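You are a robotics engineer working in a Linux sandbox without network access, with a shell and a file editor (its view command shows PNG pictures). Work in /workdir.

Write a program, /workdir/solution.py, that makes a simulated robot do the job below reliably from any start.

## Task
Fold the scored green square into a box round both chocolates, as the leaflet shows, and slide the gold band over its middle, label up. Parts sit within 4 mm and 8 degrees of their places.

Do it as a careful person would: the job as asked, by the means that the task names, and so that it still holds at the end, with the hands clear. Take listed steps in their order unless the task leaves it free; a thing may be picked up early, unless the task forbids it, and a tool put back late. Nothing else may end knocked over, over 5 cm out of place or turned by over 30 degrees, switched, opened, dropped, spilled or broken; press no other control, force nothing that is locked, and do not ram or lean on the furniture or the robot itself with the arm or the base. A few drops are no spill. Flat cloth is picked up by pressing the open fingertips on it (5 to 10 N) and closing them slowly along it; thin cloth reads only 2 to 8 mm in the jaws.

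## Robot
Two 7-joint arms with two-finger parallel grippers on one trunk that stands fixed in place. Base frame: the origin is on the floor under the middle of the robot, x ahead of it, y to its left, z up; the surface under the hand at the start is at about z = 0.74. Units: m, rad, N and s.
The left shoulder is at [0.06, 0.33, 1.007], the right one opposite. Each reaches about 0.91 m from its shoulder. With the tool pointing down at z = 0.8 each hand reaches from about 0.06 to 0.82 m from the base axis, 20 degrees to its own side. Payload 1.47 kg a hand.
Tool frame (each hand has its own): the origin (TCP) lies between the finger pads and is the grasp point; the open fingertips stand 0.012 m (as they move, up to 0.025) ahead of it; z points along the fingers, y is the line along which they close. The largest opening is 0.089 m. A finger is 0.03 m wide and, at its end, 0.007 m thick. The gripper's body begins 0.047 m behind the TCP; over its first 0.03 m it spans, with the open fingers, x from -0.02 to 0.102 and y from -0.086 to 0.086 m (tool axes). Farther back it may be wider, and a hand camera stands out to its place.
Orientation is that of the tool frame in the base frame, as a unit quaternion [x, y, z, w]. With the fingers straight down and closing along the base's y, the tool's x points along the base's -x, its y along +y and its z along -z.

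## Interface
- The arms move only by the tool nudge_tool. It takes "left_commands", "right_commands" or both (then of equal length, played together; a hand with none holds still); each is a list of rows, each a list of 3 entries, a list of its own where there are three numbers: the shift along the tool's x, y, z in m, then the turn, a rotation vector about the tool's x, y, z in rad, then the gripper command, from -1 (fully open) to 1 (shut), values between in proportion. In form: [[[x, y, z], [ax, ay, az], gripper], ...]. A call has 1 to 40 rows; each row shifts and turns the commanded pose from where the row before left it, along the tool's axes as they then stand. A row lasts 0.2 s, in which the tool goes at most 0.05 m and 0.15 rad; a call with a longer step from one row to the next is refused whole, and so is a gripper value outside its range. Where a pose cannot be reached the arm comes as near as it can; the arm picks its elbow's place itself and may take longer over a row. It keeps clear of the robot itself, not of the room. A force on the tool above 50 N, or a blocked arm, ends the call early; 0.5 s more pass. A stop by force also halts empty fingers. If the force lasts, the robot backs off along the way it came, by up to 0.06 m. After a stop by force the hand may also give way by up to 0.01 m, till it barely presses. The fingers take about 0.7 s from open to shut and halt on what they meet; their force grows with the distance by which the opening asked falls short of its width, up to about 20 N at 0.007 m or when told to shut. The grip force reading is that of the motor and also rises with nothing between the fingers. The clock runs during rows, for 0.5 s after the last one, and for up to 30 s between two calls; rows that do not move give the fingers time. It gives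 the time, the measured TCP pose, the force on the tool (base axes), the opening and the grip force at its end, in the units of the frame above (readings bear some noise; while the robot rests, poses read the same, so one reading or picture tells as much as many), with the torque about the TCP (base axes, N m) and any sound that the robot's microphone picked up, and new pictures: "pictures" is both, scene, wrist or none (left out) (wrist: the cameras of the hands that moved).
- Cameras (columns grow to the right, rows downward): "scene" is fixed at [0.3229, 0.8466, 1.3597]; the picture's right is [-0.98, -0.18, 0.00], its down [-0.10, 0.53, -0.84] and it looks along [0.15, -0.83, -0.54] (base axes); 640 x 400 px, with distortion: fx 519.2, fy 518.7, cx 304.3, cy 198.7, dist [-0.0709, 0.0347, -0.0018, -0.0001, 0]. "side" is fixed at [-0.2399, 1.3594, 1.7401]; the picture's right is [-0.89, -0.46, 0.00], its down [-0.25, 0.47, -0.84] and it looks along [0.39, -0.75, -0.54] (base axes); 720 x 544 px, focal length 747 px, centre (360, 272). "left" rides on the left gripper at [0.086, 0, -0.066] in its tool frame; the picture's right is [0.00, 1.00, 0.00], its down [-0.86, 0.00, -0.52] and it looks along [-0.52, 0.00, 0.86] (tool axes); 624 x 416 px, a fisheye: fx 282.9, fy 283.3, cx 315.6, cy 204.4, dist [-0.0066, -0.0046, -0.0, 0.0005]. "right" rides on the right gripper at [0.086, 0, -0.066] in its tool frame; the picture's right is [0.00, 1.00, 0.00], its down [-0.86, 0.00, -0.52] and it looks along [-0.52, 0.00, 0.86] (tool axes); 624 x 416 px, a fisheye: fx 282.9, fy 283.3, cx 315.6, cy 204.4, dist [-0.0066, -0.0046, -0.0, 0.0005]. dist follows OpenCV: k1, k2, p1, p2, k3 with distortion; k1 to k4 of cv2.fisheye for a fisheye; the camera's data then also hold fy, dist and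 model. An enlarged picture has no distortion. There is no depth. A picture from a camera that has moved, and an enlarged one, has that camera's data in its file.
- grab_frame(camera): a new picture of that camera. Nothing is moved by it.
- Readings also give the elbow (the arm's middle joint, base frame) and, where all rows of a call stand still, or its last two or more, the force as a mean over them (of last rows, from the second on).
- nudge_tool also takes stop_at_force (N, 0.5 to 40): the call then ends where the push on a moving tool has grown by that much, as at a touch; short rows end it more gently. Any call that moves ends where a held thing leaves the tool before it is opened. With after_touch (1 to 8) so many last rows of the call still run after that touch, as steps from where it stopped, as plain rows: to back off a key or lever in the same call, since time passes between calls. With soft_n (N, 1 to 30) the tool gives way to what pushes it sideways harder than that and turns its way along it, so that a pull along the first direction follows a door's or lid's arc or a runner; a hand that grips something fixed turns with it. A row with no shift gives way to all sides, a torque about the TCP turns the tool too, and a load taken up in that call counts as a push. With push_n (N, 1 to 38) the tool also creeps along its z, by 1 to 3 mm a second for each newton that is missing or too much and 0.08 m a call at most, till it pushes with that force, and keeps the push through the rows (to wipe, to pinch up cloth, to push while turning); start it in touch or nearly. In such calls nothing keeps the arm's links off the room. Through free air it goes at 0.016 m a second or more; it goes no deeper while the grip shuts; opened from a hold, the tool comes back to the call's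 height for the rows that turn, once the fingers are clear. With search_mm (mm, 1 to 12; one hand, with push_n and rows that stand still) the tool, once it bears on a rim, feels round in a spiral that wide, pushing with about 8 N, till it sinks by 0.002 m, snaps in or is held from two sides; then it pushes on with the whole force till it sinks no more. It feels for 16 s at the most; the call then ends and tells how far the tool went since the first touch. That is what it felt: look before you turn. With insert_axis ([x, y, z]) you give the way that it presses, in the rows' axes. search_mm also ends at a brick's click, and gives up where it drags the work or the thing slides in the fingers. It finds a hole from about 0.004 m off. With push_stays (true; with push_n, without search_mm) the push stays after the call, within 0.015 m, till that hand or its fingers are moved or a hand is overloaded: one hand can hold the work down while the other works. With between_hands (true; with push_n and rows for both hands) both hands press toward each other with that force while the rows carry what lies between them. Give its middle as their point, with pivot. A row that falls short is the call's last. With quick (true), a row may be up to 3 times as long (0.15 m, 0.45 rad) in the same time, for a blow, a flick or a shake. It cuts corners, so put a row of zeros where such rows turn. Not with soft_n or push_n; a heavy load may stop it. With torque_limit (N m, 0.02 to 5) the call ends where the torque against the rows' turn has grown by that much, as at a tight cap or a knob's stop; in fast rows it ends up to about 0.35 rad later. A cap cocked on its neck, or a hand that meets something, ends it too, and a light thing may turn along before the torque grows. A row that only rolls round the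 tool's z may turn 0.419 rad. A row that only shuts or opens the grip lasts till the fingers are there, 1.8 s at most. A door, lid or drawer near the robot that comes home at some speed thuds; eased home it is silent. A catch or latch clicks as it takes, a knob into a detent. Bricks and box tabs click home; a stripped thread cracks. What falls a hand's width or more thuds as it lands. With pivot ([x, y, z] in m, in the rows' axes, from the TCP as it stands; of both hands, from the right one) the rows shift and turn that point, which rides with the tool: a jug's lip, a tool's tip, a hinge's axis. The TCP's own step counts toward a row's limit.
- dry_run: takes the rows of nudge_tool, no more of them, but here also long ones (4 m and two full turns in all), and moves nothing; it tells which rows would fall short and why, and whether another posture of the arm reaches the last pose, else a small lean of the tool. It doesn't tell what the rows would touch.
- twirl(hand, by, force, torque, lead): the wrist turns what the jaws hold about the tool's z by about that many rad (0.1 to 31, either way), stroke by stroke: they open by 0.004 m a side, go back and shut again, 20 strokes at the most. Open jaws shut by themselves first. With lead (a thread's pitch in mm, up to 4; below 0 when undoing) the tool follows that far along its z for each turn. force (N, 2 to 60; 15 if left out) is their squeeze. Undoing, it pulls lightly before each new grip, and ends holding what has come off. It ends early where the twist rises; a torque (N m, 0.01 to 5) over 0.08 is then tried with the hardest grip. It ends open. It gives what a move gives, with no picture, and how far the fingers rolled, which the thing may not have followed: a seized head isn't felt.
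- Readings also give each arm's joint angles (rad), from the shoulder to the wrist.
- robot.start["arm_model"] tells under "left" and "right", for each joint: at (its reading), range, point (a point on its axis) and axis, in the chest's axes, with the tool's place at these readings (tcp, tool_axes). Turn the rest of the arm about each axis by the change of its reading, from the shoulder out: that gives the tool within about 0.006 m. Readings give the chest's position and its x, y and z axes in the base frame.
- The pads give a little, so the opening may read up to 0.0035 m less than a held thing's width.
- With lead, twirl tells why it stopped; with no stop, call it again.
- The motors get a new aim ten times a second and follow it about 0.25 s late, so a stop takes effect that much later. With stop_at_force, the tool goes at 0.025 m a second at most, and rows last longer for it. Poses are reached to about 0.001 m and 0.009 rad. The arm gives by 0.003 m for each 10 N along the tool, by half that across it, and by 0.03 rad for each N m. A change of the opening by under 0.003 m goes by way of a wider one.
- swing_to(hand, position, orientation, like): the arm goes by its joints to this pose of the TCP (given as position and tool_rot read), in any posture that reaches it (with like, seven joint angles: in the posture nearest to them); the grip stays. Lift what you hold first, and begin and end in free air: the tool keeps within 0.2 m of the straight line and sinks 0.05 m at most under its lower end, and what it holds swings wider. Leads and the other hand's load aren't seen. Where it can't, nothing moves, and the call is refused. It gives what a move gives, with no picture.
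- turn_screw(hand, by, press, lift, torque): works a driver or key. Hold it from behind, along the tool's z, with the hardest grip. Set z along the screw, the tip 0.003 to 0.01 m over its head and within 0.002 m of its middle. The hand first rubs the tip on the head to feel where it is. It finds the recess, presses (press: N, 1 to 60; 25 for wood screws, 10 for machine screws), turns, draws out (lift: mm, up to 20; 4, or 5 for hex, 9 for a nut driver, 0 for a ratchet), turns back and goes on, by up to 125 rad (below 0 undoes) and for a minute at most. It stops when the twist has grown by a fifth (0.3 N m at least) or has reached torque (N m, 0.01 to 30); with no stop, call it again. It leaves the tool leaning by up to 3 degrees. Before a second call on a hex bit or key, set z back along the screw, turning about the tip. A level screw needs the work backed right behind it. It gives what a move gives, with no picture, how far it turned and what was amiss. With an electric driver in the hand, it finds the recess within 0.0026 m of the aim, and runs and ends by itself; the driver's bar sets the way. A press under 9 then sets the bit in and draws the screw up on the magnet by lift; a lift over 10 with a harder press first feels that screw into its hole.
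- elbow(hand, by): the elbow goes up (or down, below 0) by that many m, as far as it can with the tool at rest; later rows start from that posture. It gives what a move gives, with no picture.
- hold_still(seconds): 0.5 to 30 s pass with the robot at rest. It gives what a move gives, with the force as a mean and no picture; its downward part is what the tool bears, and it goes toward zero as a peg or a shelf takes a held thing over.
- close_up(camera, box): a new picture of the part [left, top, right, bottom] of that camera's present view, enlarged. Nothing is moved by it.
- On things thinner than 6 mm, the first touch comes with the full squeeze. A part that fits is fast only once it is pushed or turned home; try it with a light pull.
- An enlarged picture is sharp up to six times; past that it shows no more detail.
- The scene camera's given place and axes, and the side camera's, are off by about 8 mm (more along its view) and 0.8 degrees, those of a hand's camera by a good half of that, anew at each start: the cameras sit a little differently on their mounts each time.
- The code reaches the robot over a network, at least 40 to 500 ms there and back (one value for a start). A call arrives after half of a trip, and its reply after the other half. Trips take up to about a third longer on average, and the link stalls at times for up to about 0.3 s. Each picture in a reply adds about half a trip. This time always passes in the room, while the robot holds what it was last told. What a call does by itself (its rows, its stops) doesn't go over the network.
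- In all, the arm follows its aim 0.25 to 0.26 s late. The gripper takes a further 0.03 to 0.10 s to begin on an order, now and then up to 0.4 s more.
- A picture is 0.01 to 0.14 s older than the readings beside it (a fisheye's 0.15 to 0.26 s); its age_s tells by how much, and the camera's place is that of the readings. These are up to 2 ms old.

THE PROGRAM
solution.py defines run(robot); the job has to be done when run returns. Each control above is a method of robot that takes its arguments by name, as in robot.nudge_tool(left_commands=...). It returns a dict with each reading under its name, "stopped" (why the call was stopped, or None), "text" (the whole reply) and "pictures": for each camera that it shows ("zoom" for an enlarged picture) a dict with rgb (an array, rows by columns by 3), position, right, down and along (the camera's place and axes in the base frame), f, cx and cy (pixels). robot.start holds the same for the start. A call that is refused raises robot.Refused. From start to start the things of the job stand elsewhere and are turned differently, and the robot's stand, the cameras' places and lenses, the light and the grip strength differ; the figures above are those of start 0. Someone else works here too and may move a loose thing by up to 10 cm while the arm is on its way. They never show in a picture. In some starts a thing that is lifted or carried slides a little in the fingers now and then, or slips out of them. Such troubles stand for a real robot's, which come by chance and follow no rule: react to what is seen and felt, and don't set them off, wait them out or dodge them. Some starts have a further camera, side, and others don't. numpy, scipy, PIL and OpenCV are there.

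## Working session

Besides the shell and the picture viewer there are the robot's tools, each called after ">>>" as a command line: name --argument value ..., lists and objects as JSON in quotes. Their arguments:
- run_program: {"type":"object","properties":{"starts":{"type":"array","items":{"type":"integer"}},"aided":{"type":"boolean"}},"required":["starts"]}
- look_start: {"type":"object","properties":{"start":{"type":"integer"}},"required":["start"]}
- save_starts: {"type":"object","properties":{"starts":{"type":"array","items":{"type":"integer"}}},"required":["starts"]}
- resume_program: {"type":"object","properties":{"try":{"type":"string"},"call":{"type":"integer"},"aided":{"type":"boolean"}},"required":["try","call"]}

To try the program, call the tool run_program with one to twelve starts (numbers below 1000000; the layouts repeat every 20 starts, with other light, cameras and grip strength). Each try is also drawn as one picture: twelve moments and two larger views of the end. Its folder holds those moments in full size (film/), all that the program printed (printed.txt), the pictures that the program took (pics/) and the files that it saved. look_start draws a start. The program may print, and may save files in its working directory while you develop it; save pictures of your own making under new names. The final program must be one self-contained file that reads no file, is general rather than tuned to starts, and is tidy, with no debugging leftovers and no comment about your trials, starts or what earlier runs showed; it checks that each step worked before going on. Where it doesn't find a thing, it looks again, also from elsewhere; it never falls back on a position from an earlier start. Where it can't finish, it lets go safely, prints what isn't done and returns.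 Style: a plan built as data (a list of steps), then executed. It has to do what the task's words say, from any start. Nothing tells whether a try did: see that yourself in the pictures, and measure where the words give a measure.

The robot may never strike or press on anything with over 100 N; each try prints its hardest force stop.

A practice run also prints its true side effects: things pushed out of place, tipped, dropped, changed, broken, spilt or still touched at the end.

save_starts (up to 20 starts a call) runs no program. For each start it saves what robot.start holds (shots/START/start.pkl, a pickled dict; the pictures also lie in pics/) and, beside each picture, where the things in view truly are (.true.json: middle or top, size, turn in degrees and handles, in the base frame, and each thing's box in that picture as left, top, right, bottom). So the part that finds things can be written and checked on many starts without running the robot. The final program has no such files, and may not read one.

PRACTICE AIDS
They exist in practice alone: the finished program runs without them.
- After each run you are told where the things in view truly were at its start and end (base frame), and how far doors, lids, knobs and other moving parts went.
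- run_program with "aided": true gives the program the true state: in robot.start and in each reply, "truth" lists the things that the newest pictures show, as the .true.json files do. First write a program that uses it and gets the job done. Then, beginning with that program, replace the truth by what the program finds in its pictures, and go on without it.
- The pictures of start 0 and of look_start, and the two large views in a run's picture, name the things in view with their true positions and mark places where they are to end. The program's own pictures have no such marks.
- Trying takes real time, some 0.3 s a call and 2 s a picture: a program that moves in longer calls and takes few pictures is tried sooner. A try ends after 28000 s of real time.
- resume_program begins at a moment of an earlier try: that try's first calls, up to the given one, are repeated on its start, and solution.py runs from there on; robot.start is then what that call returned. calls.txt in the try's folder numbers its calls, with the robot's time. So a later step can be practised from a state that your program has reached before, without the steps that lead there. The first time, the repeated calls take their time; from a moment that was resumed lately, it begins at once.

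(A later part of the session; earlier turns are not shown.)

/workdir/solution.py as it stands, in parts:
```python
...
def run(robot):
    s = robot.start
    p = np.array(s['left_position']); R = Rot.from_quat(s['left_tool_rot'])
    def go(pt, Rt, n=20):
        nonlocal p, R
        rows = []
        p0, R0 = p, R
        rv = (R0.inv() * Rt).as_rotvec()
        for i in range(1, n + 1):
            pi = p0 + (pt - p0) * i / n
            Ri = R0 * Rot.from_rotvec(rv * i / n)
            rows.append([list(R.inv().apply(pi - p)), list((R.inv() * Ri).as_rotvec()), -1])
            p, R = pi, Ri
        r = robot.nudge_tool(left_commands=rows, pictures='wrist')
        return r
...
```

```bash
cd /workdir; python3 -c "import mujoco; print(mujoco.__version__)"; python3 -c "import matplotlib; print(matplotlib.__version__)"; cat runs/002_start14/pics/004_zoom.json; echo
cat > dev/measure_card.py <<'E'
import json,numpy as np,cv2
from PIL import Image
c=json.load(open('runs/002_start14/pics/004_zoom.json'))
im=np.array(Image.open('runs/002_start14/pics/004_zoom.png').convert('RGB')).astype(int)
m=((im[...,1]-im[...,0])>12).astype(np.uint8)
cs,_=cv2.findContours(m,cv2.RETR_EXTERNAL,cv2.CHAIN_APPROX_NONE)
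cn=max(cs,key=cv2.contourArea); ap=cv2.approxPolyDP(cn,1.2,True)[:,0]
y=np.radians(88.0); R=np.array([[np.cos(y),-np.sin(y),0],[np.sin(y),np.cos(y),0],[0,0,1]]); o=np.array([0.368,0.345,0.741])
C=R.T@(np.array(c['position'])-o)
def ray(u): return R.T@(np.array(c['along'])+(u[0]-c['cx'])/c['f']*np.array(c['right'])+(u[1]-c['cy'])/c['f']*np.array(c['down']))
r=np.radians
def frames():
    F={}
    for nm,d,L,H in (('R',[1,0,0],.045,.026),('L',[-1,0,0],.045,.026),('B',[0,1,0],.032,.0275),('F',[0,-1,0],.032,.0275)):
        d=np.array(d,float); z=np.array([0,0,1.]); a=np.cross(z,d)
        w=d*np.cos(r(9))+z*np.sin(r(9)); p=d*np.cos(r(25))+z*np.sin(r(25))
        F[nm+'w']=(d*L,w,a); F[nm+'p']=(d*L+w*H,p,a)
        if nm in 'RL':
            n=np.cross(w,a)
            for s in (1,-1): F[nm+'t%+d'%s]=(d*L+a*s*.0304,a*s*np.cos(r(22))+n*np.sin(r(22)),w)
    return F
F=frames()
for u in ap:
    d=ray(u); P=C+d*(0.005-C[2])/d[2]
    ax,ay=abs(P[0]),abs(P[1])
    if ax<.0455 and ay>.031: k=('B' if P[1]>0 else 'F')+('p' if ay>.058 else 'w')
    elif ay<.030: k=('R' if P[0]>0 else 'L')+'p'
    else: k=('R' if P[0]>0 else 'L')+'t%+d'%(np.sign(P[0]*P[1]))
    O,e1,e2=F[k]; n=np.cross(e1,e2); X=C+d*((O-C)@n)/(d@n)
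    print(u,k,np.round([(X-O)@e1*1000,(X-O)@e2*1000],1))
E
python3 dev/measure_card.py
```

```text
3.10.0
{"position": [0.3408, 0.3455, 0.926], "right": [-0.0009, 1.0, -0.001], "down": [0.8559, 0.0013, 0.5172], "along": [0.5172, -0.0003, -0.8559], "f": 365.4, "cx": 313.5, "cy": 493.7, "age_s": 0.186}
[363   0] Bp [ 39.6 -11.3]
[312   0] Bp [39.1  3.5]
[232 126] Bp [12.  30.6]
[213 165] Bp [ 1.3 39.3]
[207 168] Bp [ 0.3 41.8]
[210 201] Bw [18.1 42.1]
[218 253] Bw [ 1.  41.2]
[217 261] Lp [-29.6 -30.2]
[214 262] Lp [-28.2 -29.8]
[212 260] Lt-1 [-0.  -0.9]
[203 199] Bw [18.6 44.7]
[188 195] Lt-1 [21.8  5.1]
[156 238] Lt-1 [ 7.1 20.1]
[156 258] Lt-1 [-0.3 21.9]
[152 259] Lp [ -2.4 -29.8]
[149 265] Lp [ -0.9 -27.6]
[129 277] Lp [  7.7 -23. ]
[123 283] Lp [ 10.5 -20.7]
[ 90 326] Lp [26.7 -4.5]
[ 86 341] Lp [29.6  1.4]
[ 92 351] Lp [28.3  5.5]
[ 99 358] Lp [26.3  8.5]
[148 393] Lp [ 9.3 25.5]
[172 402] Lt+1 [ 0.5 25. ]
[180 409] Lt+1 [ 4.  21.4]
[183 420] Lt+1 [ 9.4 20.4]
[215 449] Lt+1 [24.6  5.6]
[221 449] Lt+1 [24.7  2.6]
[227 446] Fw [ 22.4 -44.3]
[226 406] Fw [  1.2 -43.7]
[228 405] Fw [  0.7 -42.6]
[231 408] Fw [  2.1 -41.1]
[230 416] Fw [  6.3 -41.8]
[232 426] Fw [ 11.5 -41.1]
[231 433] Fw [ 15.2 -41.8]
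[233 460] Fp [  2.5 -41.3]
[238 463] Fp [  4.1 -38.5]
[252 482] Fp [ 14.2 -30.8]
[307 537] Fp [44.   0.3]
[314 540] Fp [45.6  4.3]
[324 537] Fp [43.7  9.8]
[378 488] Fp [15.3 38.6]
[394 469] Rt-1 [32.2  2.2]
[401 464] Rt-1 [29.2  5.5]
[406 417] Rt-1 [4.8 4.9]
[409 411] Rt-1 [1.7 6. ]
[411 412] Rt-1 [2.1 7. ]
[408 452] Rt-1 [22.6  8.2]
[418 455] Rt-1 [23.7 13.5]
[452 429] Rt-1 [ 8.8 28.5]
[458 415] Rt-1 [ 1.6 30.4]
[464 411] Rp [  6.8 -29.2]
[480 407] Rp [ 13.5 -26.1]
[494 401] Rp [ 18.8 -22.2]
[545 369] Rp [35.1 -5.3]
[554 357] Rp [36.9 -0.1]
[552 343] Rp [34.3  5.3]
[518 293] Rp [15.9 23.1]
[497 278] Rp [ 6.4 28.1]
[496 273] Rp [ 5.5 29.9]
[492 271] Rt+1 [ 0.2 29.8]
[494 252] Rt+1 [ 7.2 28.2]
[467 207] Rt+1 [21.8 13.2]
[456 208] Rt+1 [21.5  9.3]
[451 211] Rt+1 [20.5  7.7]
[438 258] Rt+1 [4.3 6.7]
[437 269] Rt+1 [0.1 7.3]
[433 270] Rt+1 [-0.3  5.7]
[431 268] Rt+1 [0.4 4.7]
[449 178] Rt+1 [30.3  4.4]
[446 178] Rt+1 [30.3  3.3]
[443 174] Rt+1 [31.4  2. ]
[430 136] Bp [ 11.9 -39. ]Traceback (most recent call last):
  File "<string>", line 1, in <module>
    import matplotlib; print(matplotlib.__version__)
    ^^^^^^^^^^^^^^^^^
ModuleNotFoundError: No module named 'matplotlib'
```

```bash
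cd /workdir; cat > dev/lib.py <<'E'
import numpy as np, cv2, pickle
from scipy.spatial.transform import Rotation as Rot
from PIL import Image
np.set_printoptions(precision=4, suppress=True, linewidth=160)
DOWN = Rot.from_quat([0, 1, 0, 0])
Z = np.array([0, 0, 1.])
rad = np.radians
def V(*a): return np.array(a, float)
def Rz(a): return Rot.from_rotvec(Z * a)

class Rig:
    def __init__(self, robot):
        self.robot = robot
        self.r = robot.start
        self.cmd = {}
        for h in ('left', 'right'):
            p, R = self.pose(h)
            self.cmd[h] = [p, R, 1 - 2 * min(1, self.r[h + '_width'] / 0.089)]
        self.truth = {}
        self.note(self.r)
    def note(self, r):
        t = r.get('truth')
        if t:
            self.fresh = {}
            for x in (t['things'] if isinstance(t, dict) else t):
                n = x['name'].replace('scored green square ', '')
                if 'choc' in n: n += str(sum('choc' in k for k in self.fresh))
                self.fresh[n] = x
            self.truth.update(self.fresh)
    def pose(self, h):
        return np.array(self.r[h + '_position']), Rot.from_quat(self.r[h + '_tool_rot'])
    def sync(self, h):
        self.cmd[h][:2] = self.pose(h)
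    def densify(self, h, way, step, turn):
        p, R, g = self.cmd[h]
        out = []
        for w in way:
            pt = p if w[0] is None else np.array(w[0], float)
            Rt = R if w[1] is None else w[1]
            gt = g if len(w) < 3 or w[2] is None else w[2]
            rv = (R.inv() * Rt).as_rotvec()
            n = int(max(1, np.ceil(np.linalg.norm(pt - p) / step), np.ceil(np.linalg.norm(rv) / turn), w[3] if len(w) > 3 else 1))
            for i in range(1, n + 1):
                out.append((p + (pt - p) * i / n, R * Rot.from_rotvec(rv * i / n), g + (gt - g) * i / n))
            p, R, g = pt, Rt, gt
        return out
    def go(self, left=None, right=None, step=0.03, turn=0.12, pictures=None, **kw):
        paths = {h: self.densify(h, w, step, turn) for h, w in (('left', left), ('right', right)) if w}
        n = max(len(v) for v in paths.values())
        for v in paths.values(): v += [v[-1]] * (n - len(v))
        for k in range(0, n, 40):
            args = {}
            for h, v in paths.items():
                p, R, g = self.cmd[h]
                rows = []
                for pt, Rt, gt in v[k:k + 40]:
                    rows.append([R.inv().apply(pt - p).tolist(), (R.inv() * Rt).as_rotvec().tolist(), float(np.clip(gt, -1, 1))])
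                    p, R, g = pt, Rt, gt
                args[h + '_commands'] = rows
                self.cmd[h] = [p, R, g]
            if pictures and k + 40 >= n: args['pictures'] = pictures
            self.r = self.robot.nudge_tool(**args, **kw)
            self.note(self.r)
            if self.r['stopped']:
                print('  stopped:', self.r['stopped'])
                for h in paths: self.sync(h)
                break
        return self.r
    def err(self, h):
        p, R = self.pose(h)
        return f"{h} p={p} dp={(p - self.cmd[h][0]) * 1000} dR={np.degrees((R * self.cmd[h][1].inv()).as_rotvec()).round(2)} F={self.r[h + '_contact_force']} w={self.r[h + '_width']} gf={self.r[h + '_finger_force']}"
    def grab(self, cam):
        r = self.robot.grab_frame(camera=cam); self.note(r); return r
    def zoom(self, cam, P, half):
        c = self.grab(cam)['pictures'][cam]
        u = project(c, P); hh, ww = c['rgb'].shape[:2]
        r = self.robot.close_up(camera=cam, box=[int(np.clip(u[0] - half, 0, ww - 20)), int(np.clip(u[1] - half * .75, 0, hh - 20)), int(np.clip(u[0] + half, 20, ww)), int(np.clip(u[1] + half * .75, 20, hh))])
        self.note(r)
        return r['pictures']['zoom']
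    def angles(self):
        T = self.fresh
        s = ' '.join(f"{''.join(w[0] for w in k.split())}={T[k]['now']}" for k in sorted(T) if 'now' in T[k])
        for k in T:
            if k == 'scored green square' or 'band' in k or 'choc' in k: s += f" | {k[:6]} {T[k]['centre']} {T[k]['yaw']} t{T[k]['tilt']}"
        return s

def project(c, P):
    d = np.asarray(P) - c['position']
    x = np.stack([d @ c['right'], d @ c['down'], d @ c['along']], -1)
    if c.get('model') == 'fisheye':
        rr = np.hypot(x[..., 0], x[..., 1]); th = np.arctan2(rr, x[..., 2])
        k = c['dist']; td = th * (1 + k[0] * th**2 + k[1] * th**4 + k[2] * th**6 + k[3] * th**8)
        u = x[..., :2] * (td / np.maximum(rr, 1e-9))[..., None]
    else:
        u = x[..., :2] / x[..., 2:]
    return u * [c['f'], c.get('fy', c['f'])] + [c['cx'], c['cy']]
E
cat > dev/mk.sh <<'E'
#!/bin/bash
cd /workdir; cat "$@" > solution.py; python3 -m py_compile solution.py && echo built
E
chmod +x dev/mk.sh
cat > dev/e1.py <<'E'

def run(robot):
    g = Rig(robot)
    print(type(robot.start.get('truth')), g.angles())
    P = V(0.33, 0.15, 0.80)
    g.go(left=[(P + [0, 0, .1], DOWN, -1), (P, DOWN)]); print(g.err('left'))
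    # right camera looks at the left hand from the side
    Rr = Rot.from_euler('x', rad(50)) * Rz(rad(90)) * DOWN
    g.go(right=[(V(0.33, -0.07, 0.86), Rr, -1)]); print(g.err('right'), g.r['right_joint angles'])
    for c in (-1, -0.5, 0, 0.5, 0.8, 1):
        g.go(left=[(V(0.33, 0.15, 0.775), DOWN, c), (None, None, c, 4)]); print(c, g.err('left'))
        g.go(left=[(V(0.33, 0.15, 0.745), DOWN)], step=0.001, stop_at_force=2); print('   touch', g.err('left'))
        g.r = robot.hold_still(seconds=0.6); print('   still', g.err('left'))
        if c in (-1, 1): g.zoom('right', g.pose('left')[0] + [0, 0, .03], 110)
        g.go(left=[(V(0.33, 0.15, 0.775), DOWN)]); print('   up', g.err('left'))
    print(g.r['text'])
    g.go(left=[(V(0.33, 0.15, 0.775), Rz(rad(90)) * DOWN, 1)]); print(g.err('left'))
    g.zoom('right', g.pose('left')[0] + [0, 0, .03], 110)
    g.go(left=[(None, None, -1), (None, None, -1, 4)]); print(g.err('left'))
    g.zoom('right', g.pose('left')[0] + [0, 0, .03], 110)
E
dev/mk.sh dev/lib.py dev/e1.py
```

```text
built
```

>>> run_program --starts '[0]' --aided true

```text
start 0: the program ran to its end; ended at 64 s after 36 calls; force stops 0; side effects: none; picture: runs/004_start0/film.png
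truly, at the start (base frame, m): scored green square middle [0.494, 0.251, 0.741], turned 82.0 degrees; gold paper band middle [0.381, -0.065, 0.764], turned 91.0 degrees; round chocolate middle [0.375, -0.165, 0.749], turned 154.0 degrees; round chocolate middle [0.309, 0.045, 0.749], turned 43.0 degrees; scored green square right point middle [0.505, 0.331, 0.749], turned to 16.0 degrees (shut 90.0, open 0.0); scored green square right front tab middle [0.54, 0.3, 0.746], turned to 22.0 degrees (shut 90.0, open 0.0); swap trimmings board middle [0.463, -0.039, 0.743], turned -90.0 degrees; scored green square front point middle [0.566, 0.241, 0.751], turned to 16.0 degrees (shut 86.0, open 0.0); scored green square right wall middle [0.502, 0.308, 0.743], turned to 8.9 degrees (shut 90.0, open 0.0); scored green square front wall middle [0.539, 0.245, 0.743], turned to 9.0 degrees (shut 90.0, open 0.0); scored green square right back tab middle [0.463, 0.311, 0.746], turned to 22.0 degrees (shut 90.0, open 0.0); scored green square back wall middle [0.449, 0.257, 0.743], turned to 9.0 degrees (shut 90.0, open 0.0); scored green square back point middle [0.422, 0.261, 0.751], turned to 16.0 degrees (shut 90.0, open 0.0); scored green square left front tab middle [0.524, 0.191, 0.746], turned to 22.0 degrees (shut 90.0, open 0.0); scored green square left wall middle [0.486, 0.193, 0.743], turned to 8.9 degrees (shut 90.0, open 0.0); scored green square left back tab middle [0.448, 0.201, 0.746], turned to 22.0 degrees (shut 90.0, open 0.0)
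truly, at the end (base frame, m): scored green square middle [0.494, 0.251, 0.741], turned 82.0 degrees; gold paper band middle [0.381, -0.065, 0.764], turned 91.0 degrees; round chocolate middle [0.375, -0.165, 0.749], turned 154.0 degrees; round chocolate middle [0.309, 0.045, 0.749], turned 43.0 degrees; scored green square left back tab middle [0.448, 0.201, 0.746], turned to 22.0 degrees (shut 90.0, open 0.0); scored green square back point middle [0.422, 0.261, 0.751], turned to 16.0 degrees (shut 90.0, open 0.0); scored green square left point middle [0.483, 0.17, 0.749], turned to 16.0 degrees (shut 90.0, open 0.0); scored green square back wall middle [0.449, 0.257, 0.743], turned to 9.0 degrees (shut 90.0, open 0.0); scored green square left wall middle [0.486, 0.193, 0.743], turned to 8.9 degrees (shut 90.0, open 0.0); scored green square left front tab middle [0.524, 0.191, 0.746], turned to 22.0 degrees (shut 90.0, open 0.0); swap trimmings board middle [0.463, -0.039, 0.743], turned -90.0 degrees; scored green square right back tab middle [0.463, 0.311, 0.746], turned to 22.0 degrees (shut 90.0, open 0.0); scored green square front wall middle [0.539, 0.245, 0.743], turned to 9.0 degrees (shut 90.0, open 0.0); scored green square right wall middle [0.502, 0.308, 0.743], turned to 8.9 degrees (shut 90.0, open 0.0); scored green square right point middle [0.505, 0.331, 0.749], turned to 16.0 degrees (shut 90.0, open 0.0); scored green square front point middle [0.566, 0.241, 0.751], turned to 16.0 degrees (shut 86.0, open 0.0)
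truly, parts that move: scored green square right point turns from 90 (shut) to 0 (open) degrees: 16 at the start, 16 to 16 on the way, 16 at the end; scored green square right front tab turns from 90 (shut) to 0 (open) degrees: 22 at the start, 22 to 22 on the way, 22 at the end; scored green square front point turns from 86 (shut) to 0 (open) degrees: 16 at the start, 16 to 16 on the way, 16 at the end; scored green square right wall turns from 90 (shut) to 0 (open) degrees: 8.9 at the start, 8.9 to 8.9 on the way, 8.9 at the end; scored green square front wall turns from 90 (shut) to 0 (open) degrees: 9 at the start, 9 to 9 on the way, 9 at the end; scored green square right back tab turns from 90 (shut) to 0 (open) degrees: 22 at the start, 22 to 22 on the way, 22 at the end; scored green square back wall turns from 90 (shut) to 0 (open) degrees: 9 at the start, 9 to 9 on the way, 9 at the end; scored green square back point turns from 90 (shut) to 0 (open) degrees: 16 at the start, 16 to 16 on the way, 16 at the end
6 0.1498 0.7653] dp=[-0.2  0.1  0. ] dR=[-0.    0.11 -0.  ] F=[0.4, -0.9, 0.3] w=0.0223 gf=0.2
   up left p=[0.3289 0.1507 0.7746] dp=[-1.1  0.7 -0.4] dR=[-0.11  0.11 -0.23] F=[-0.3, 0.5, -0.3] w=0.0223 gf=0.0
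0.8 left p=[0.329  0.1506 0.7746] dp=[-1.   0.6 -0.4] dR=[-0.11  0.23 -0.23] F=[-0.4, 0.3, -0.4] w=0.008 gf=0.1
  stopped: stopped in row 11 (left hand): the force on the tool changed by as much as was asked; the commanded pose now lies on the row's line, as far along as the tool got
   touch left p=[0.3301 0.1509 0.7651] dp=[0. 0. 0.] dR=[0. 0. 0.] F=[0.6, -0.3, 0.9] w=0.008 gf=0.3
   still left p=[0.3301 0.1509 0.7651] dp=[0. 0. 0.] dR=[0. 0. 0.] F=[0.0, -0.1, 0.3] w=0.008 gf=0.0
   up left p=[0.3291 0.1494 0.7751] dp=[-0.9 -0.6  0.1] dR=[ 0.23  0.11 -0.11] F=[0.3, -0.1, -1.3] w=0.008 gf=0.1
1 left p=[0.3293 0.1493 0.7751] dp=[-0.7 -0.7  0.1] dR=[ 0.34  0.11 -0.23] F=[0.2, -0.9, -0.3] w=0.0 gf=16.5
  stopped: stopped in row 13 (left hand): the force on the tool changed by as much as was asked; the commanded pose now lies on the row's line, as far along as the tool got
   touch left p=[0.3297 0.1495 0.7645] dp=[0. 0. 0.] dR=[0. 0. 0.] F=[-1.2, -0.1, 1.8] w=0.0 gf=16.5
   still left p=[0.3288 0.1492 0.7643] dp=[-0.9 -0.3 -0.2] dR=[ 0.    0.11 -0.11] F=[-0.2, 0.6, 0.2] w=0.0 gf=15.8
   up left p=[0.329  0.1506 0.7741] dp=[-1.   0.6 -0.9] dR=[-0.23  0.    0.34] F=[0.4, -0.6, 0.3] w=0.0 gf=16.8
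t: 56.7
left_position: [0.329, 0.1506, 0.7741]
left_tool_rot: [-0.003, 1.0, -0.002, 0.0]
left_contact_force: [0.4, -0.6, 0.3]
left_moment: [0.01, -0.04, -0.01]
left_width: 0.0
left_finger_force: 16.8
left_joint angles: [-1.29, 0.183, 1.794, 2.763, -0.414, 0.452, -2.251]
left_elbow: [0.1216, 0.3561, 1.2967]
right_position: [0.4004, -0.0806, 0.9367]
right_tool_rot: [-0.312, 0.929, 0.135, 0.143]
right_contact_force: [0.5, -0.1, 0.4]
right_moment: [-0.02, -0.02, 0.0]
right_width: 0.0889
right_finger_force: 0.1
right_joint angles: [1.326, -0.456, -0.768, 2.597, -0.223, 0.539, -3.06]
right_elbow: [0.0745, -0.4303, 1.2889]
left joints allow a turn about the tool's z of: [1.222, -5.585]
the right forearm leant on something, up to 12 N
chest position: [0.0001, -0.0, 1.0073]
chest axes: [[1.0, 0.0, 0.0], [0.0, 1.0, -0.0001], [0.0, 0.0001, 1.0]]
stops so far: 1
left p=[0.3298 0.1498 0.7741] dp=[-0.2 -0.2 -0.9] dR=[-0.   -0.16  0.  ] F=[-0.6, -0.1, 0.1] w=0.0 gf=16.0
left p=[0.3298 0.15   0.7741] dp=[-0.2  0.  -0.9] dR=[-0.   -0.16 -0.16] F=[-0.5, -0.5, 0.7] w=0.0886 gf=0.1
```

```bash
cd /workdir; head -32 runs/004_start0/printed.txt | cut -c1-260; ls runs/004_start0/pics | grep png
cat > dev/mont.py <<'E'
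import sys,glob
from PIL import Image, ImageDraw
def mont(fs,out,cols=4,w=480,rot=0):
    ims=[Image.open(f).convert('RGB') for f in fs]
    h=max(int(i.height*w/i.width) for i in ims)
    rows=(len(ims)+cols-1)//cols
    W=Image.new('RGB',(w*min(cols,len(ims)),h*rows))
    for k,(i,f) in enumerate(zip(ims,fs)):
        i=i.resize((w,int(i.height*w/i.width)),Image.LANCZOS).rotate(rot)
        d=ImageDraw.Draw(i); d.text((3,3),f.split('/')[-1][:-4],fill=(255,255,0))
        W.paste(i,((k%cols)*w,(k//cols)*h))
    W.save(out)
if __name__=='__main__':
    cols=int(sys.argv[1]); w=int(sys.argv[2])
    mont(sys.argv[3:],'/workdir/dev/m.png',cols,w)
E
python3 dev/mont.py 2 624 runs/004_start0/pics/*zoom.png
```

```text
<class 'list'> bp=16.0 bw=9.0 fp=16.0 fw=9.0 lbt=22.0 lft=22.0 lw=8.9 rbt=22.0 rft=22.0 rp=16.0 rw=8.9 | scored [0.494, 0.251, 0.741] 82.0 t0 | gold p [0.381, -0.065, 0.764] 91.0 t0 | round  [0.375, -0.165, 0.749] 154.0 t0 | round  [0.309, 0.045, 0.749] 43.0 t
left p=[0.3293 0.1504 0.8001] dp=[-0.7  0.4  0.1] dR=[0.11 0.11 0.11] F=[0.6, -0.1, 0.4] w=0.0889 gf=0.0
  stopped: stopped in row 8 (right hand): the arm was blocked (forearm on something outside); the commanded pose is now the measured one
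right p=[ 0.401  -0.081   0.9365] dp=[0. 0. 0.] dR=[0. 0. 0.] F=[0.6, 0.5, -0.5] w=0.0889 gf=0.2 [1.33, -0.456, -0.773, 2.599, -0.225, 0.536, -3.061]
-1 left p=[0.3305 0.1503 0.7746] dp=[ 0.5  0.3 -0.4] dR=[0.   0.   0.11] F=[-0.9, 0.8, 0.3] w=0.0889 gf=0.0
  stopped: stopped in row 25 (left hand): the force on the tool changed by as much as was asked; the commanded pose now lies on the row's line, as far along as the tool got
   touch left p=[0.33   0.1503 0.7523] dp=[0. 0. 0.] dR=[0. 0. 0.] F=[0.3, -1.0, 1.1] w=0.0889 gf=0.0
   still left p=[0.3299 0.1504 0.7523] dp=[-0.1  0.1  0. ] dR=[0. 0. 0.] F=[0.3, -0.1, 0.9] w=0.0889 gf=0.1
   up left p=[0.3292 0.1508 0.774 ] dp=[-0.8  0.8 -1. ] dR=[ 0.   -0.23 -0.23] F=[0.1, -0.4, -0.2] w=0.0889 gf=0.0
-0.5 left p=[0.3295 0.1508 0.7741] dp=[-0.5  0.8 -0.9] dR=[ 0.   -0.23 -0.11] F=[1.4, -0.5, 0.5] w=0.0669 gf=0.0
  stopped: stopped in row 17 (left hand): the force on the tool changed by as much as was asked; the commanded pose now lies on the row's line, as far along as the tool got
   touch left p=[0.3294 0.1494 0.7595] dp=[0. 0. 0.] dR=[0. 0. 0.] F=[0.6, 0.5, 0.8] w=0.0669 gf=0.1
   still left p=[0.3294 0.1494 0.7595] dp=[0. 0. 0.] dR=[-0.   -0.11  0.  ] F=[-0.1, 0.7, 0.8] w=0.0669 gf=0.0
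   up left p=[0.3297 0.1507 0.7757] dp=[-0.3  0.7  0.7] dR=[ 0.   -0.23 -0.23] F=[-0.2, -0.4, -0.3] w=0.0669 gf=0.0
0 left p=[0.3301 0.151  0.7757] dp=[0.1 1.  0.7] dR=[ 0.   -0.23 -0.11] F=[-0.7, -1.1, -0.5] w=0.0441 gf=0.1
  stopped: stopped in row 14 (left hand): the force on the tool changed by as much as was asked; the commanded pose now lies on the row's line, as far along as the tool got
   touch left p=[0.3297 0.1506 0.7636] dp=[0. 0. 0.] dR=[0. 0. 0.] F=[-0.9, 0.3, 0.6] w=0.0441 gf=0.1
   still left p=[0.3297 0.1506 0.7636] dp=[0. 0. 0.] dR=[0. 0. 0.] F=[-0.5, -0.8, 1.2] w=0.0441 gf=0.1
   up left p=[0.3299 0.1496 0.7754] dp=[-0.1 -0.4  0.4] dR=[-0.23  0.23  0.34] F=[0.6, -0.1, 0.2] w=0.0441 gf=0.0
0.5 left p=[0.3296 0.1498 0.7753] dp=[-0.4 -0.2  0.3] dR=[-0.11  0.23  0.34] F=[0.4, 0.1, 0.1] w=0.0223 gf=0.1
  stopped: stopped in row 13 (left hand): the force on the tool changed by as much as was asked; the commanded pose now lies on the row's line, as far along as the tool got
   touch left p=[0.3308 0.1497 0.7653] dp=[0. 0. 0.] dR=[0. 0. 0.] F=[-0.1, 0.2, 0.8] w=0.0223 gf=0.2
   still left p=[0.3306 0.1498 0.7653] dp=[-0.2  0.1  0. ] dR=[-0.    0.11 -0.  ] F=[0.4, -0.9, 0.3] w=0.0223 gf=0.2
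   up left p=[0.3289 0.1507 0.7746] dp=[-1.1  0.7 -0.4] dR=[-0.11  0.11 -0.23] F=[-0.3, 0.5, -0.3] w=0.0223 gf=0.0
0.8 left p=[0.329  0.1506 0.7746] dp=[-1.   0.6 -0.4] dR=[-0.11  0.23 -0.23] F=[-0.4, 0.3, -0.4] w=0.008 gf=0.1
  stopped: stopped in row 11 (left hand): the force on the tool changed by as much as was asked; the commanded pose now lies on the row's line, as far along as the tool got
   touch left p=[0.3301 0.1509 0.7651] dp=[0. 0. 0.] dR=[0. 0. 0.] F=[0.6, -0.3, 0.9] w=0.008 gf=0.3
   still left p=[0.3301 0.1509 0.7651] dp=[0. 0. 0.] dR=[0. 0. 0.] F=[0.0, -0.1, 0.3] w=0.008 gf=0.0
   up left p=[0.3291 0.1494 0.7751] dp=[-0.9 -0.6  0.1] dR=[ 0.23  0.11 -0.11] F=[0.3, -0.1, -1.3] w=0.008 gf=0.1
1 left p=[0.3293 0.1493 0.7751] dp=[-0.7 -0.7  0.1] dR=[ 0.34  0.11 -0.23] F=[0.2, -0.9, -0.3] w=0.0 gf=16.5
  stopped: stopped in row 13 (left hand): the force on the tool changed by as much as was asked; the commanded pose now lies on the row's line, as far along as the tool got
   touch left p=[0.3297 0.1495 0.7645] dp=[0. 0. 0.] dR=[0. 0. 0.] F=[-1.2, -0.1, 1.8] w=0.0 gf=16.5
000_left.png
000_right.png
000_scene.png
000_side.png
008_right.png
009_zoom.png
036_right.png
037_zoom.png
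041_right.png
042_zoom.png
044_right.png
045_zoom.png
```

View /workdir/dev/m.png

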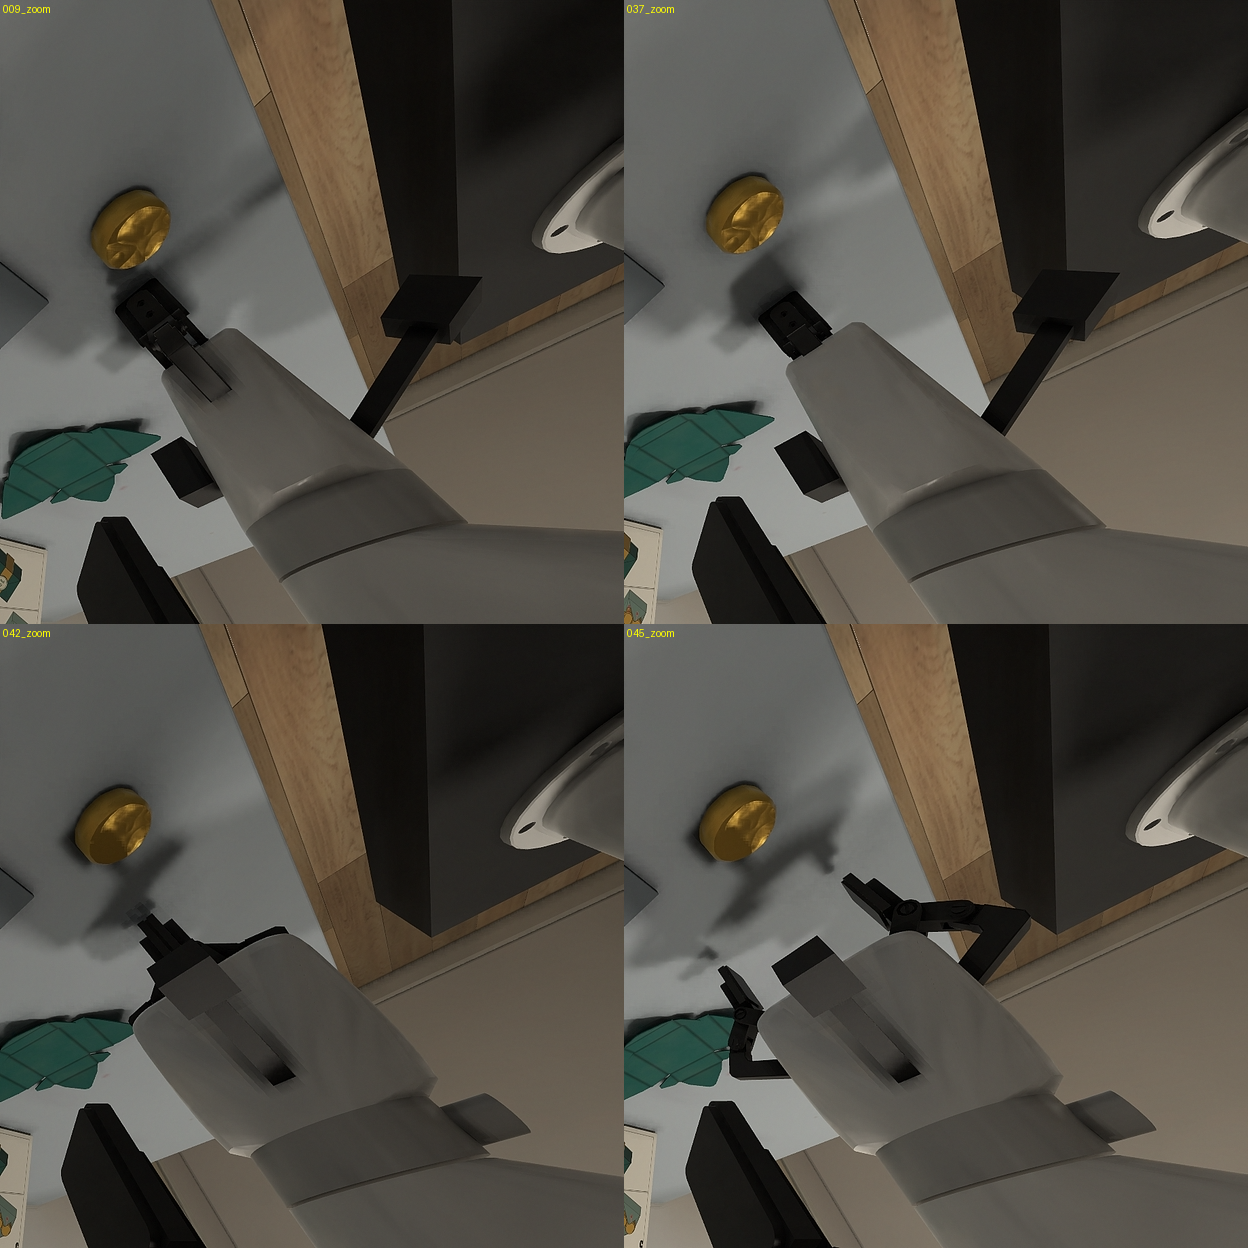

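```bash
cd /workdir; cat > dev/e2.py <<'E'

def run(robot):
    g = Rig(robot)
    cam = robot.start['pictures']['scene']
    P = V(0.42, 0.27, 0.88)
    v = P - cam['position']; v /= np.linalg.norm(v)
    z = -Z - v * (-Z @ v); z /= np.linalg.norm(z)
    out = []
    for nm, Rm in (('y', np.stack([np.cross(-v, z), -v, z], 1)), ('x', np.stack([-v, np.cross(z, -v), z], 1))):
        R = Rot.from_matrix(Rm)
        for c in ((1,) if nm == 'y' else (1, -1)):
            g.go(left=[(P, R, c), (None, None, c, 4)]); print(g.err('left'), g.r['left_joint angles'])
            for off, half in ((-0.09, 130), (0.0, 50)):
                out.append((nm, c, g.pose('left')[0], g.pose('left')[1].as_matrix(), g.zoom('scene', P + z * off, half)))
    pickle.dump(out, open('views.pkl', 'wb'))
    T = V(0.42, 0.36, 0.74)
    for ax, angs, c in (('x', (15, 30, 45, 55), 1), ('y', (-15, -30, -45, -60, 15, 30), 1), ('x', (15, 30, 45), -1)):
        for a in angs:
            base = DOWN if ax == 'x' else (Rz(rad(90)) * DOWN if a < 0 else Rz(rad(-90)) * DOWN)
            R = Rot.from_euler('x', -rad(abs(a))) * base
            h = 0.04 if c == 1 else 0.015 + 0.056 * np.sin(rad(abs(a))) + .005
            g.go(left=[(T + Z * 0.11, None, c), (T + Z * 0.11, R, c), (T + Z * h, R)])
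            g.go(left=[(T + Z * 0.0, R)], step=0.002, stop_at_force=3)
            g.r = robot.hold_still(seconds=0.5)
            p, Rm = g.pose('left')
            print(ax, a, c, 'down in tool', Rm.inv().apply(-Z), 'h=%.1f' % ((p[2] - .74) * 1000), g.r['left_contact_force'], g.r['left_moment'])
    g.go(left=[(T + Z * 0.11, None, c)])
E
sed -i "s/print('  stopped:', self.r\['stopped'\])/print('  stopped:', self.r['stopped'][:110]) if 'as was asked' not in self.r['stopped'] else None/" dev/lib.py
dev/mk.sh dev/lib.py dev/e2.py
```

```text
built
```

>>> run_program --starts '[10]'

```text
start 10: the program ran to its end; ended at 110 s after 55 calls; force stops 0; side effects: none; picture: runs/005_start10/film.png
truly, at the start (base frame, m): scored green square middle [0.433, 0.111, 0.741], turned -177.0 degrees; gold paper band middle [0.516, -0.155, 0.762], turned 131.0 degrees; round chocolate middle [0.535, -0.05, 0.749], turned 43.0 degrees; round chocolate middle [0.439, -0.081, 0.752], turned 15.0 degrees; scored green square front point middle [0.429, 0.184, 0.751], turned to 16.0 degrees (shut 86.0, open 0.0); scored green square front wall middle [0.431, 0.156, 0.743], turned to 9.0 degrees (shut 90.0, open 0.0); scored green square left front tab middle [0.486, 0.152, 0.746], turned to 22.0 degrees (shut 90.0, open 0.0); scored green square left point middle [0.514, 0.115, 0.749], turned to 16.0 degrees (shut 90.0, open 0.0); scored green square right front tab middle [0.376, 0.146, 0.746], turned to 22.0 degrees (shut 90.0, open 0.0); scored green square left wall middle [0.491, 0.114, 0.743], turned to 8.9 degrees (shut 90.0, open 0.0); scored green square right point middle [0.352, 0.106, 0.749], turned to 16.0 degrees (shut 90.0, open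 0.0); scored green square left back tab middle [0.491, 0.075, 0.746], turned to 22.0 degrees (shut 90.0, open 0.0); scored green square back point middle [0.437, 0.038, 0.751], turned to 16.0 degrees (shut 90.0, open 0.0); scored green square right wall middle [0.375, 0.108, 0.743], turned to 8.9 degrees (shut 90.0, open 0.0); scored green square back wall middle [0.436, 0.065, 0.743], turned to 9.0 degrees (shut 90.0, open 0.0); scored green square right back tab middle [0.38, 0.069, 0.746], turned to 22.0 degrees (shut 90.0, open 0.0)
truly, at the end (base frame, m): scored green square middle [0.433, 0.111, 0.741], turned -177.0 degrees; gold paper band middle [0.516, -0.155, 0.762], turned 131.0 degrees; round chocolate middle [0.535, -0.05, 0.749], turned 43.0 degrees; round chocolate middle [0.439, -0.081, 0.752], turned 15.0 degrees; scored green square front point middle [0.429, 0.184, 0.751], turned to 16.0 degrees (shut 86.0, open 0.0); swap trimmings board middle [0.41, -0.189, 0.743], turned -81.0 degrees; scored green square left front tab middle [0.486, 0.152, 0.746], turned to 22.0 degrees (shut 90.0, open 0.0); scored green square front wall middle [0.431, 0.156, 0.743], turned to 9.0 degrees (shut 90.0, open 0.0); scored green square right front tab middle [0.376, 0.146, 0.746], turned to 22.0 degrees (shut 90.0, open 0.0); scored green square left point middle [0.514, 0.115, 0.749], turned to 16.0 degrees (shut 90.0, open 0.0); scored green square left wall middle [0.491, 0.114, 0.743], turned to 8.9 degrees (shut 90.0, open 0.0); scored green square right wall middle [0.375, 0.108, 0.743], turned to 8.9 degrees (shut 90.0, open 0.0); scored green square right point middle [0.352, 0.106, 0.749], turned to 16.0 degrees (shut 90.0, open 0.0); scored green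 square left back tab middle [0.491, 0.075, 0.746], turned to 22.0 degrees (shut 90.0, open 0.0); scored green square back point middle [0.437, 0.038, 0.751], turned to 16.0 degrees (shut 90.0, open 0.0); scored green square back wall middle [0.436, 0.065, 0.743], turned to 9.0 degrees (shut 90.0, open 0.0)
truly, parts that move: scored green square front point turns from 86 (shut) to 0 (open) degrees: 16 at the start, 16 to 16 on the way, 16 at the end; scored green square front wall turns from 90 (shut) to 0 (open) degrees: 9 at the start, 9 to 9 on the way, 9 at the end; scored green square left front tab turns from 90 (shut) to 0 (open) degrees: 22 at the start, 22 to 22 on the way, 22 at the end; scored green square left point turns from 90 (shut) to 0 (open) degrees: 16 at the start, 16 to 16 on the way, 16 at the end; scored green square right front tab turns from 90 (shut) to 0 (open) degrees: 22 at the start, 22 to 22 on the way, 22 at the end; scored green square left wall turns from 90 (shut) to 0 (open) degrees: 8.9 at the start, 8.9 to 8.9 on the way, 8.9 at the end; scored green square right point turns from 90 (shut) to 0 (open) degrees: 16 at the start, 16 to 16 on the way, 16 at the end; scored green square left back tab turns from 90 (shut) to 0 (open) degrees: 22 at the start, 22 to 22 on the way, 22 at the end
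left p=[0.4198 0.2695 0.8801] dp=[-0.2 -0.5  0.1] dR=[-0.02  0.14 -0.24] F=[0.9, 0.7, 0.8] w=0.0 gf=22.2 [0.665, 0.353, -0.316, 1.937, -0.239, 1.583, -1.984]
left p=[0.4203 0.2691 0.8797] dp=[ 0.3 -0.9 -0.3] dR=[ 0.05  0.05 -0.26] F=[-0.7, -0.2, -0.2] w=0.0 gf=22.8 [-0.614, 0.744, 1.218, 1.874, -0.724, 1.899, -3.061]
left p=[0.4202 0.2691 0.8798] dp=[ 0.2 -0.9 -0.2] dR=[ 0.05  0.05 -0.26] F=[0.3, 0.5, -0.1] w=0.089 gf=0.1 [-0.614, 0.744, 1.218, 1.876, -0.724, 1.899, -3.061]
x 15 1 down in tool [0.0005 0.2598 0.9657] h=24.6 [0.0, -1.1, -0.1] [-0.02, 0.02, 0.01]
x 30 1 down in tool [0.0005 0.4986 0.8668] h=23.3 [-0.8, 0.2, 0.5] [0.01, 0.01, -0.01]
x 45 1 down in tool [0.0029 0.7061 0.7081] h=21.0 [0.0, -0.1, -0.2] [0.0, -0.02, -0.01]
x 55 1 down in tool [-0.0009  0.8194  0.5732] h=20.0 [-0.3, 0.6, 0.2] [0.02, 0.01, -0.01]
y -15 1 down in tool [-0.2607  0.0011  0.9654] h=27.6 [0.8, 0.0, 0.6] [0.0, -0.02, 0.02]
y -30 1 down in tool [-0.4988 -0.0021  0.8667] h=28.6 [-0.3, -0.5, -0.4] [-0.02, -0.04, 0.0]
y -45 1 down in tool [-0.7071 -0.0009  0.7071] h=27.9 [-0.4, 0.4, -0.2] [-0.04, 0.0, -0.01]
y -60 1 down in tool [-0.8653 -0.0028  0.5013] h=25.2 [-0.3, 0.2, 0.5] [-0.04, 0.0, 0.01]
y 15 1 down in tool [0.0466 0.4704 0.8812] h=95.8 [0.1, -1.1, -0.6] [-0.01, -0.01, -0.01]
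y 30 1 down in tool [0.2527 0.4747 0.8431] h=159.6 [-0.3, 0.4, 0.3] [0.04, 0.0, -0.02]
x 15 -1 down in tool [-0.471   0.0267  0.8817] h=158.5 [-0.3, 0.9, 0.2] [-0.03, -0.04, 0.01]
x 30 -1 down in tool [-0.475   0.2498  0.8438] h=157.9 [-1.2, -0.2, 0.1] [0.03, -0.01, -0.01]
x 45 -1 down in tool [-0.4763  0.4606  0.7489] h=158.0 [0.1, 0.1, 0.2] [-0.01, 0.0, 0.0]
```

```bash
cd /workdir; cat > dev/grid.py <<'E'
import pickle,sys,numpy as np,cv2
sys.path.insert(0,'dev')
from lib import *
out=pickle.load(open('runs/005_start10/views.pkl','rb'))
ims=[]
for k,(nm,c,p,R,cam) in enumerate(out):
    ax=R[:,0] if nm=='y' else R[:,1]
    if k%2==0: u=np.arange(-120,130,.5); w=np.arange(-230,40,.5); st=20
    else: u=np.arange(-62.5,62.5,.25); w=np.arange(-95,40,.25); st=10
    U,W=np.meshgrid(u,w); P=p+U[...,None]*ax/1000+W[...,None]*R[:,2]/1000
    m=project(cam,P).astype(np.float32)
    im=cv2.remap(cam['rgb'],m[...,0],m[...,1],cv2.INTER_CUBIC)
    im=(255*(im/255.)**0.55).astype(np.uint8)
    for a in range(-240,240,st):
        i=np.searchsorted(u,a); j=np.searchsorted(w,a)
        col=(255,0,0) if a==0 else (0,200,255)
        if 0<i<len(u): im[::3,i]=col; cv2.putText(im,str(a),(int(i)-8,10),0,.3,(255,255,0))
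        if 0<j<len(w): im[j,::3]=col; cv2.putText(im,str(a),(0,int(j)),0,.3,(255,255,0))
    ims.append(im)
Image.fromarray(np.vstack([np.hstack(ims[0::2]),np.hstack(ims[1::2])])).save('dev/m.png')
E
python3 dev/grid.py; sed -n 28,50p runs/005_start10/calls.txt | tr '\n' ';'
```

```text
28 43.2 s nudge_tool;29 45.6 s nudge_tool;30 46.6 s hold_still;31 49.0 s nudge_tool;32 51.2 s nudge_tool;33 52.3 s hold_still;34 54.6 s nudge_tool;35 56.9 s nudge_tool;36 58.0 s hold_still;37 60.3 s nudge_tool;38 62.8 s nudge_tool;39 63.8 s hold_still;40 69.0 s nudge_tool;41 71.8 s nudge_tool;42 72.9 s hold_still;43 75.2 s nudge_tool;44 77.8 s nudge_tool;45 78.9 s hold_still;46 83.7 s nudge_tool;47 87.9 s nudge_tool;48 88.9 s hold_still;49 91.5 s nudge_tool;50 97.2 s nudge_tool;
```

View /workdir/dev/m.png

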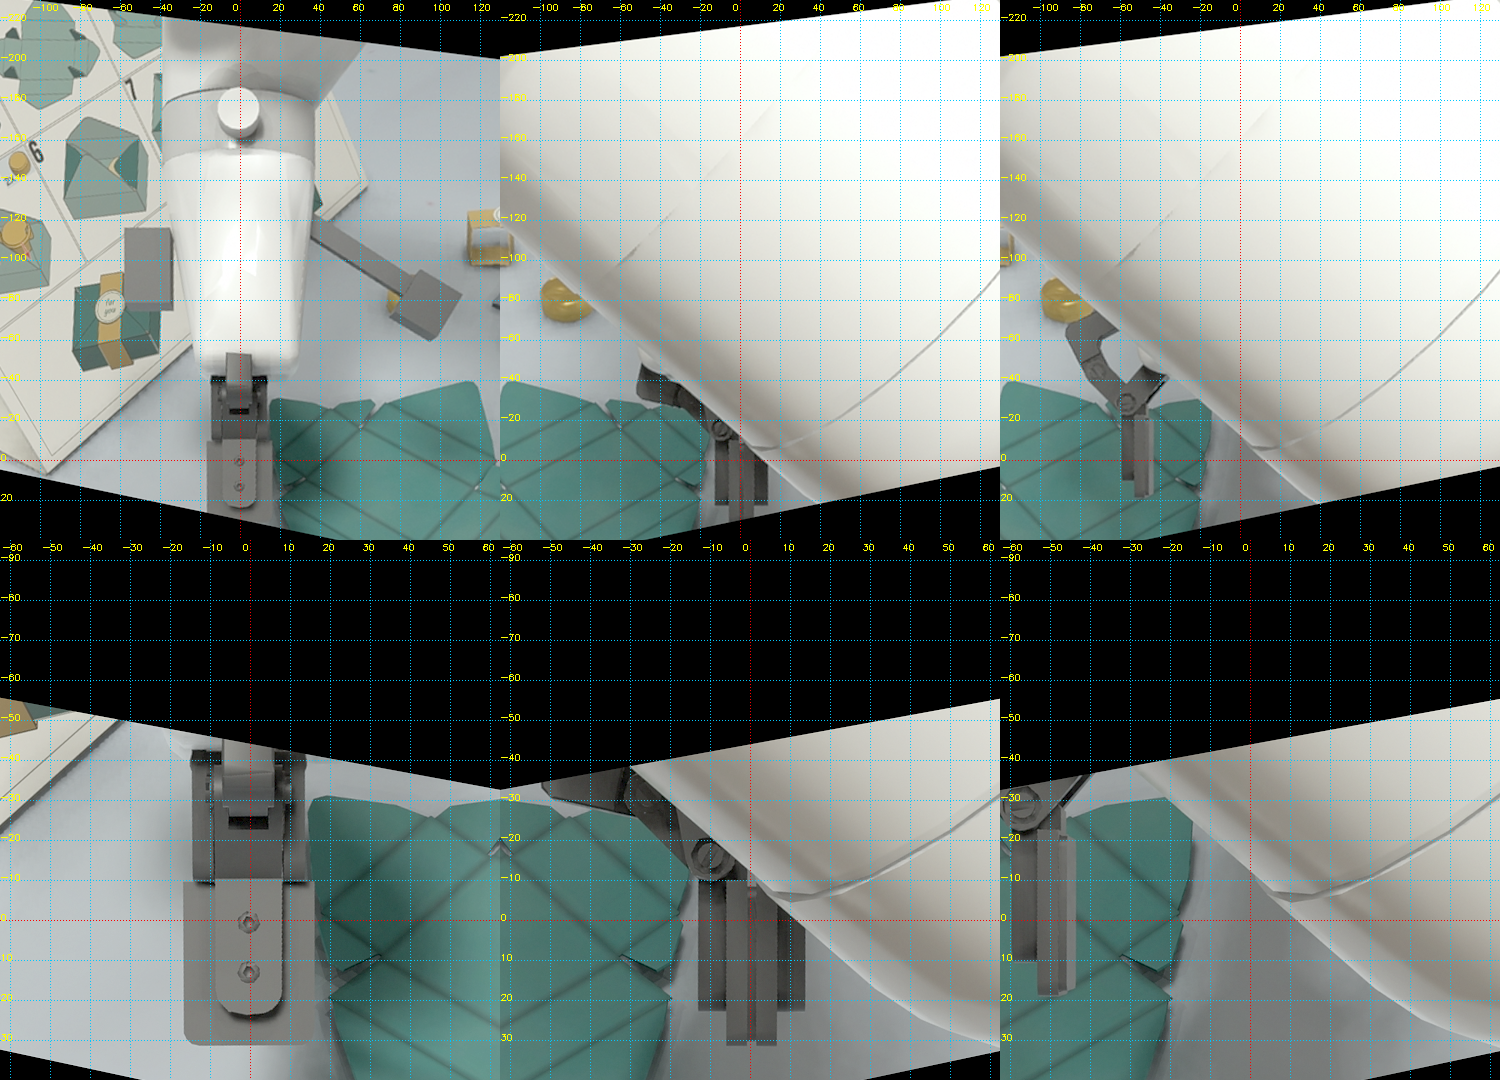

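```bash
cd /workdir; python3 - <<'E'
import re
s=open('dev/lib.py').read()
s=s.replace("""                break
        return self.r
    def err""","""                break
            off = [h for h in paths if np.linalg.norm(self.pose(h)[0] - self.cmd[h][0]) > 0.006 or (self.pose(h)[1].inv() * self.cmd[h][1]).magnitude() > 0.04]
            if off:
                print('  SHORT', [self.err(h) for h in off], self.extra())
                for h in off: self.sync(h)
                break
        return self.r
    def extra(self):
        return [l for l in self.r['text'].split('\\n') if not l.startswith(('left_', 'right_', 'chest', 't:', 'stops so', 'truth')) and 'allow a turn' not in l]
    def err""")
s+='''
def ext(w): return -0.0297 + np.sqrt(0.055**2 - (w / 2 - 0.009)**2)
def grip(w): return 1 - 2 * w / 0.089
def lean(out, tilt, cam):
    """Tool leaning back toward the level direction out; cam: 'out', 'up', 'ccw', 'cw' = side of its camera."""
    out = np.asarray(out, float); side = np.cross(Z, out)
    x = {'out': out, 'up': -out, 'ccw': side, 'cw': -side}[cam]
    R0 = Rot.from_matrix(np.stack([x, np.cross(-Z, x), -Z], 1))
    return Rot.from_rotvec(side * rad(tilt)) * R0
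def card_frame(g):
    c = g.truth['scored green square']
    return V(c['centre'][0], c['centre'][1], 0.741), Rz(rad(c['yaw']))
'''
open('dev/lib.py','w').write(s)
E
cat > dev/e3.py <<'E'

def run(robot):
    g = Rig(robot)
    C, Q = card_frame(g)
    out = Q.apply([1, 0, 0])
    Rh = lean(-out, 45, 'up')
    hp = C - out * 0.025 - Rh.apply([-0.015, 0, 0.0246])
    Rf = lean(out, 30, 'ccw')
    sgn = -np.sign(Rf.apply([0, 1, 0]) @ out)
    rib = Rf.apply([0, sgn * 0.013, 0.0166])
    def F(u, h): return (C + out * (0.045 + u) + Z * h - rib, Rf, 1)
    g.go(left=[(g.cmd['left'][0] + [0, .15, 0], None), F(0.08, 0.12)], right=[(V(.42, -.05, .95), DOWN, 1), (hp + Z * .08, Rh, 1), (hp + Z * .01, Rh)])
    print(g.err('right'), g.r['right_joint angles'], g.r['right_elbow'], g.extra())
    g.go(right=[(hp - Z * 0.005, Rh)], step=0.002, stop_at_force=3)
    g.go(right=[(g.cmd['right'][0] - Z * 0.001, Rh)])
    print(g.err('right'))
    def show(tag, pic=False):
        g.grab('right')
        if pic: g.zoom('scene', C, 80)
        print(tag, 't=%.1f' % g.r['t'], g.angles().split('| round')[0], g.r['left_contact_force'], g.r['right_contact_force'])
    g.go(left=[F(0.07, 0.016)]); print(g.err('left'))
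    arc = [F(0.056 * np.cos(a), 0.056 * np.sin(a)) for a in rad(np.linspace(16.6, 45, 6))]
    g.go(left=arc, step=0.005); show('arc45', True)
    g.go(left=[F(0.07, 0.04)]); show('   released')
    g.go(left=[F(0.04, 0.03)])
    for u in (0.011, 0.0, -0.004, -0.008, -0.012):
        g.go(left=[F(u, 0.021)], step=0.004); show('u=%.3f' % u, True)
        g.go(left=[F(0.04, 0.021)], step=0.01); show('   released')
    g.r = robot.hold_still(seconds=20); show('   later')
E
dev/mk.sh dev/lib.py dev/e3.py
```

```text
built
```

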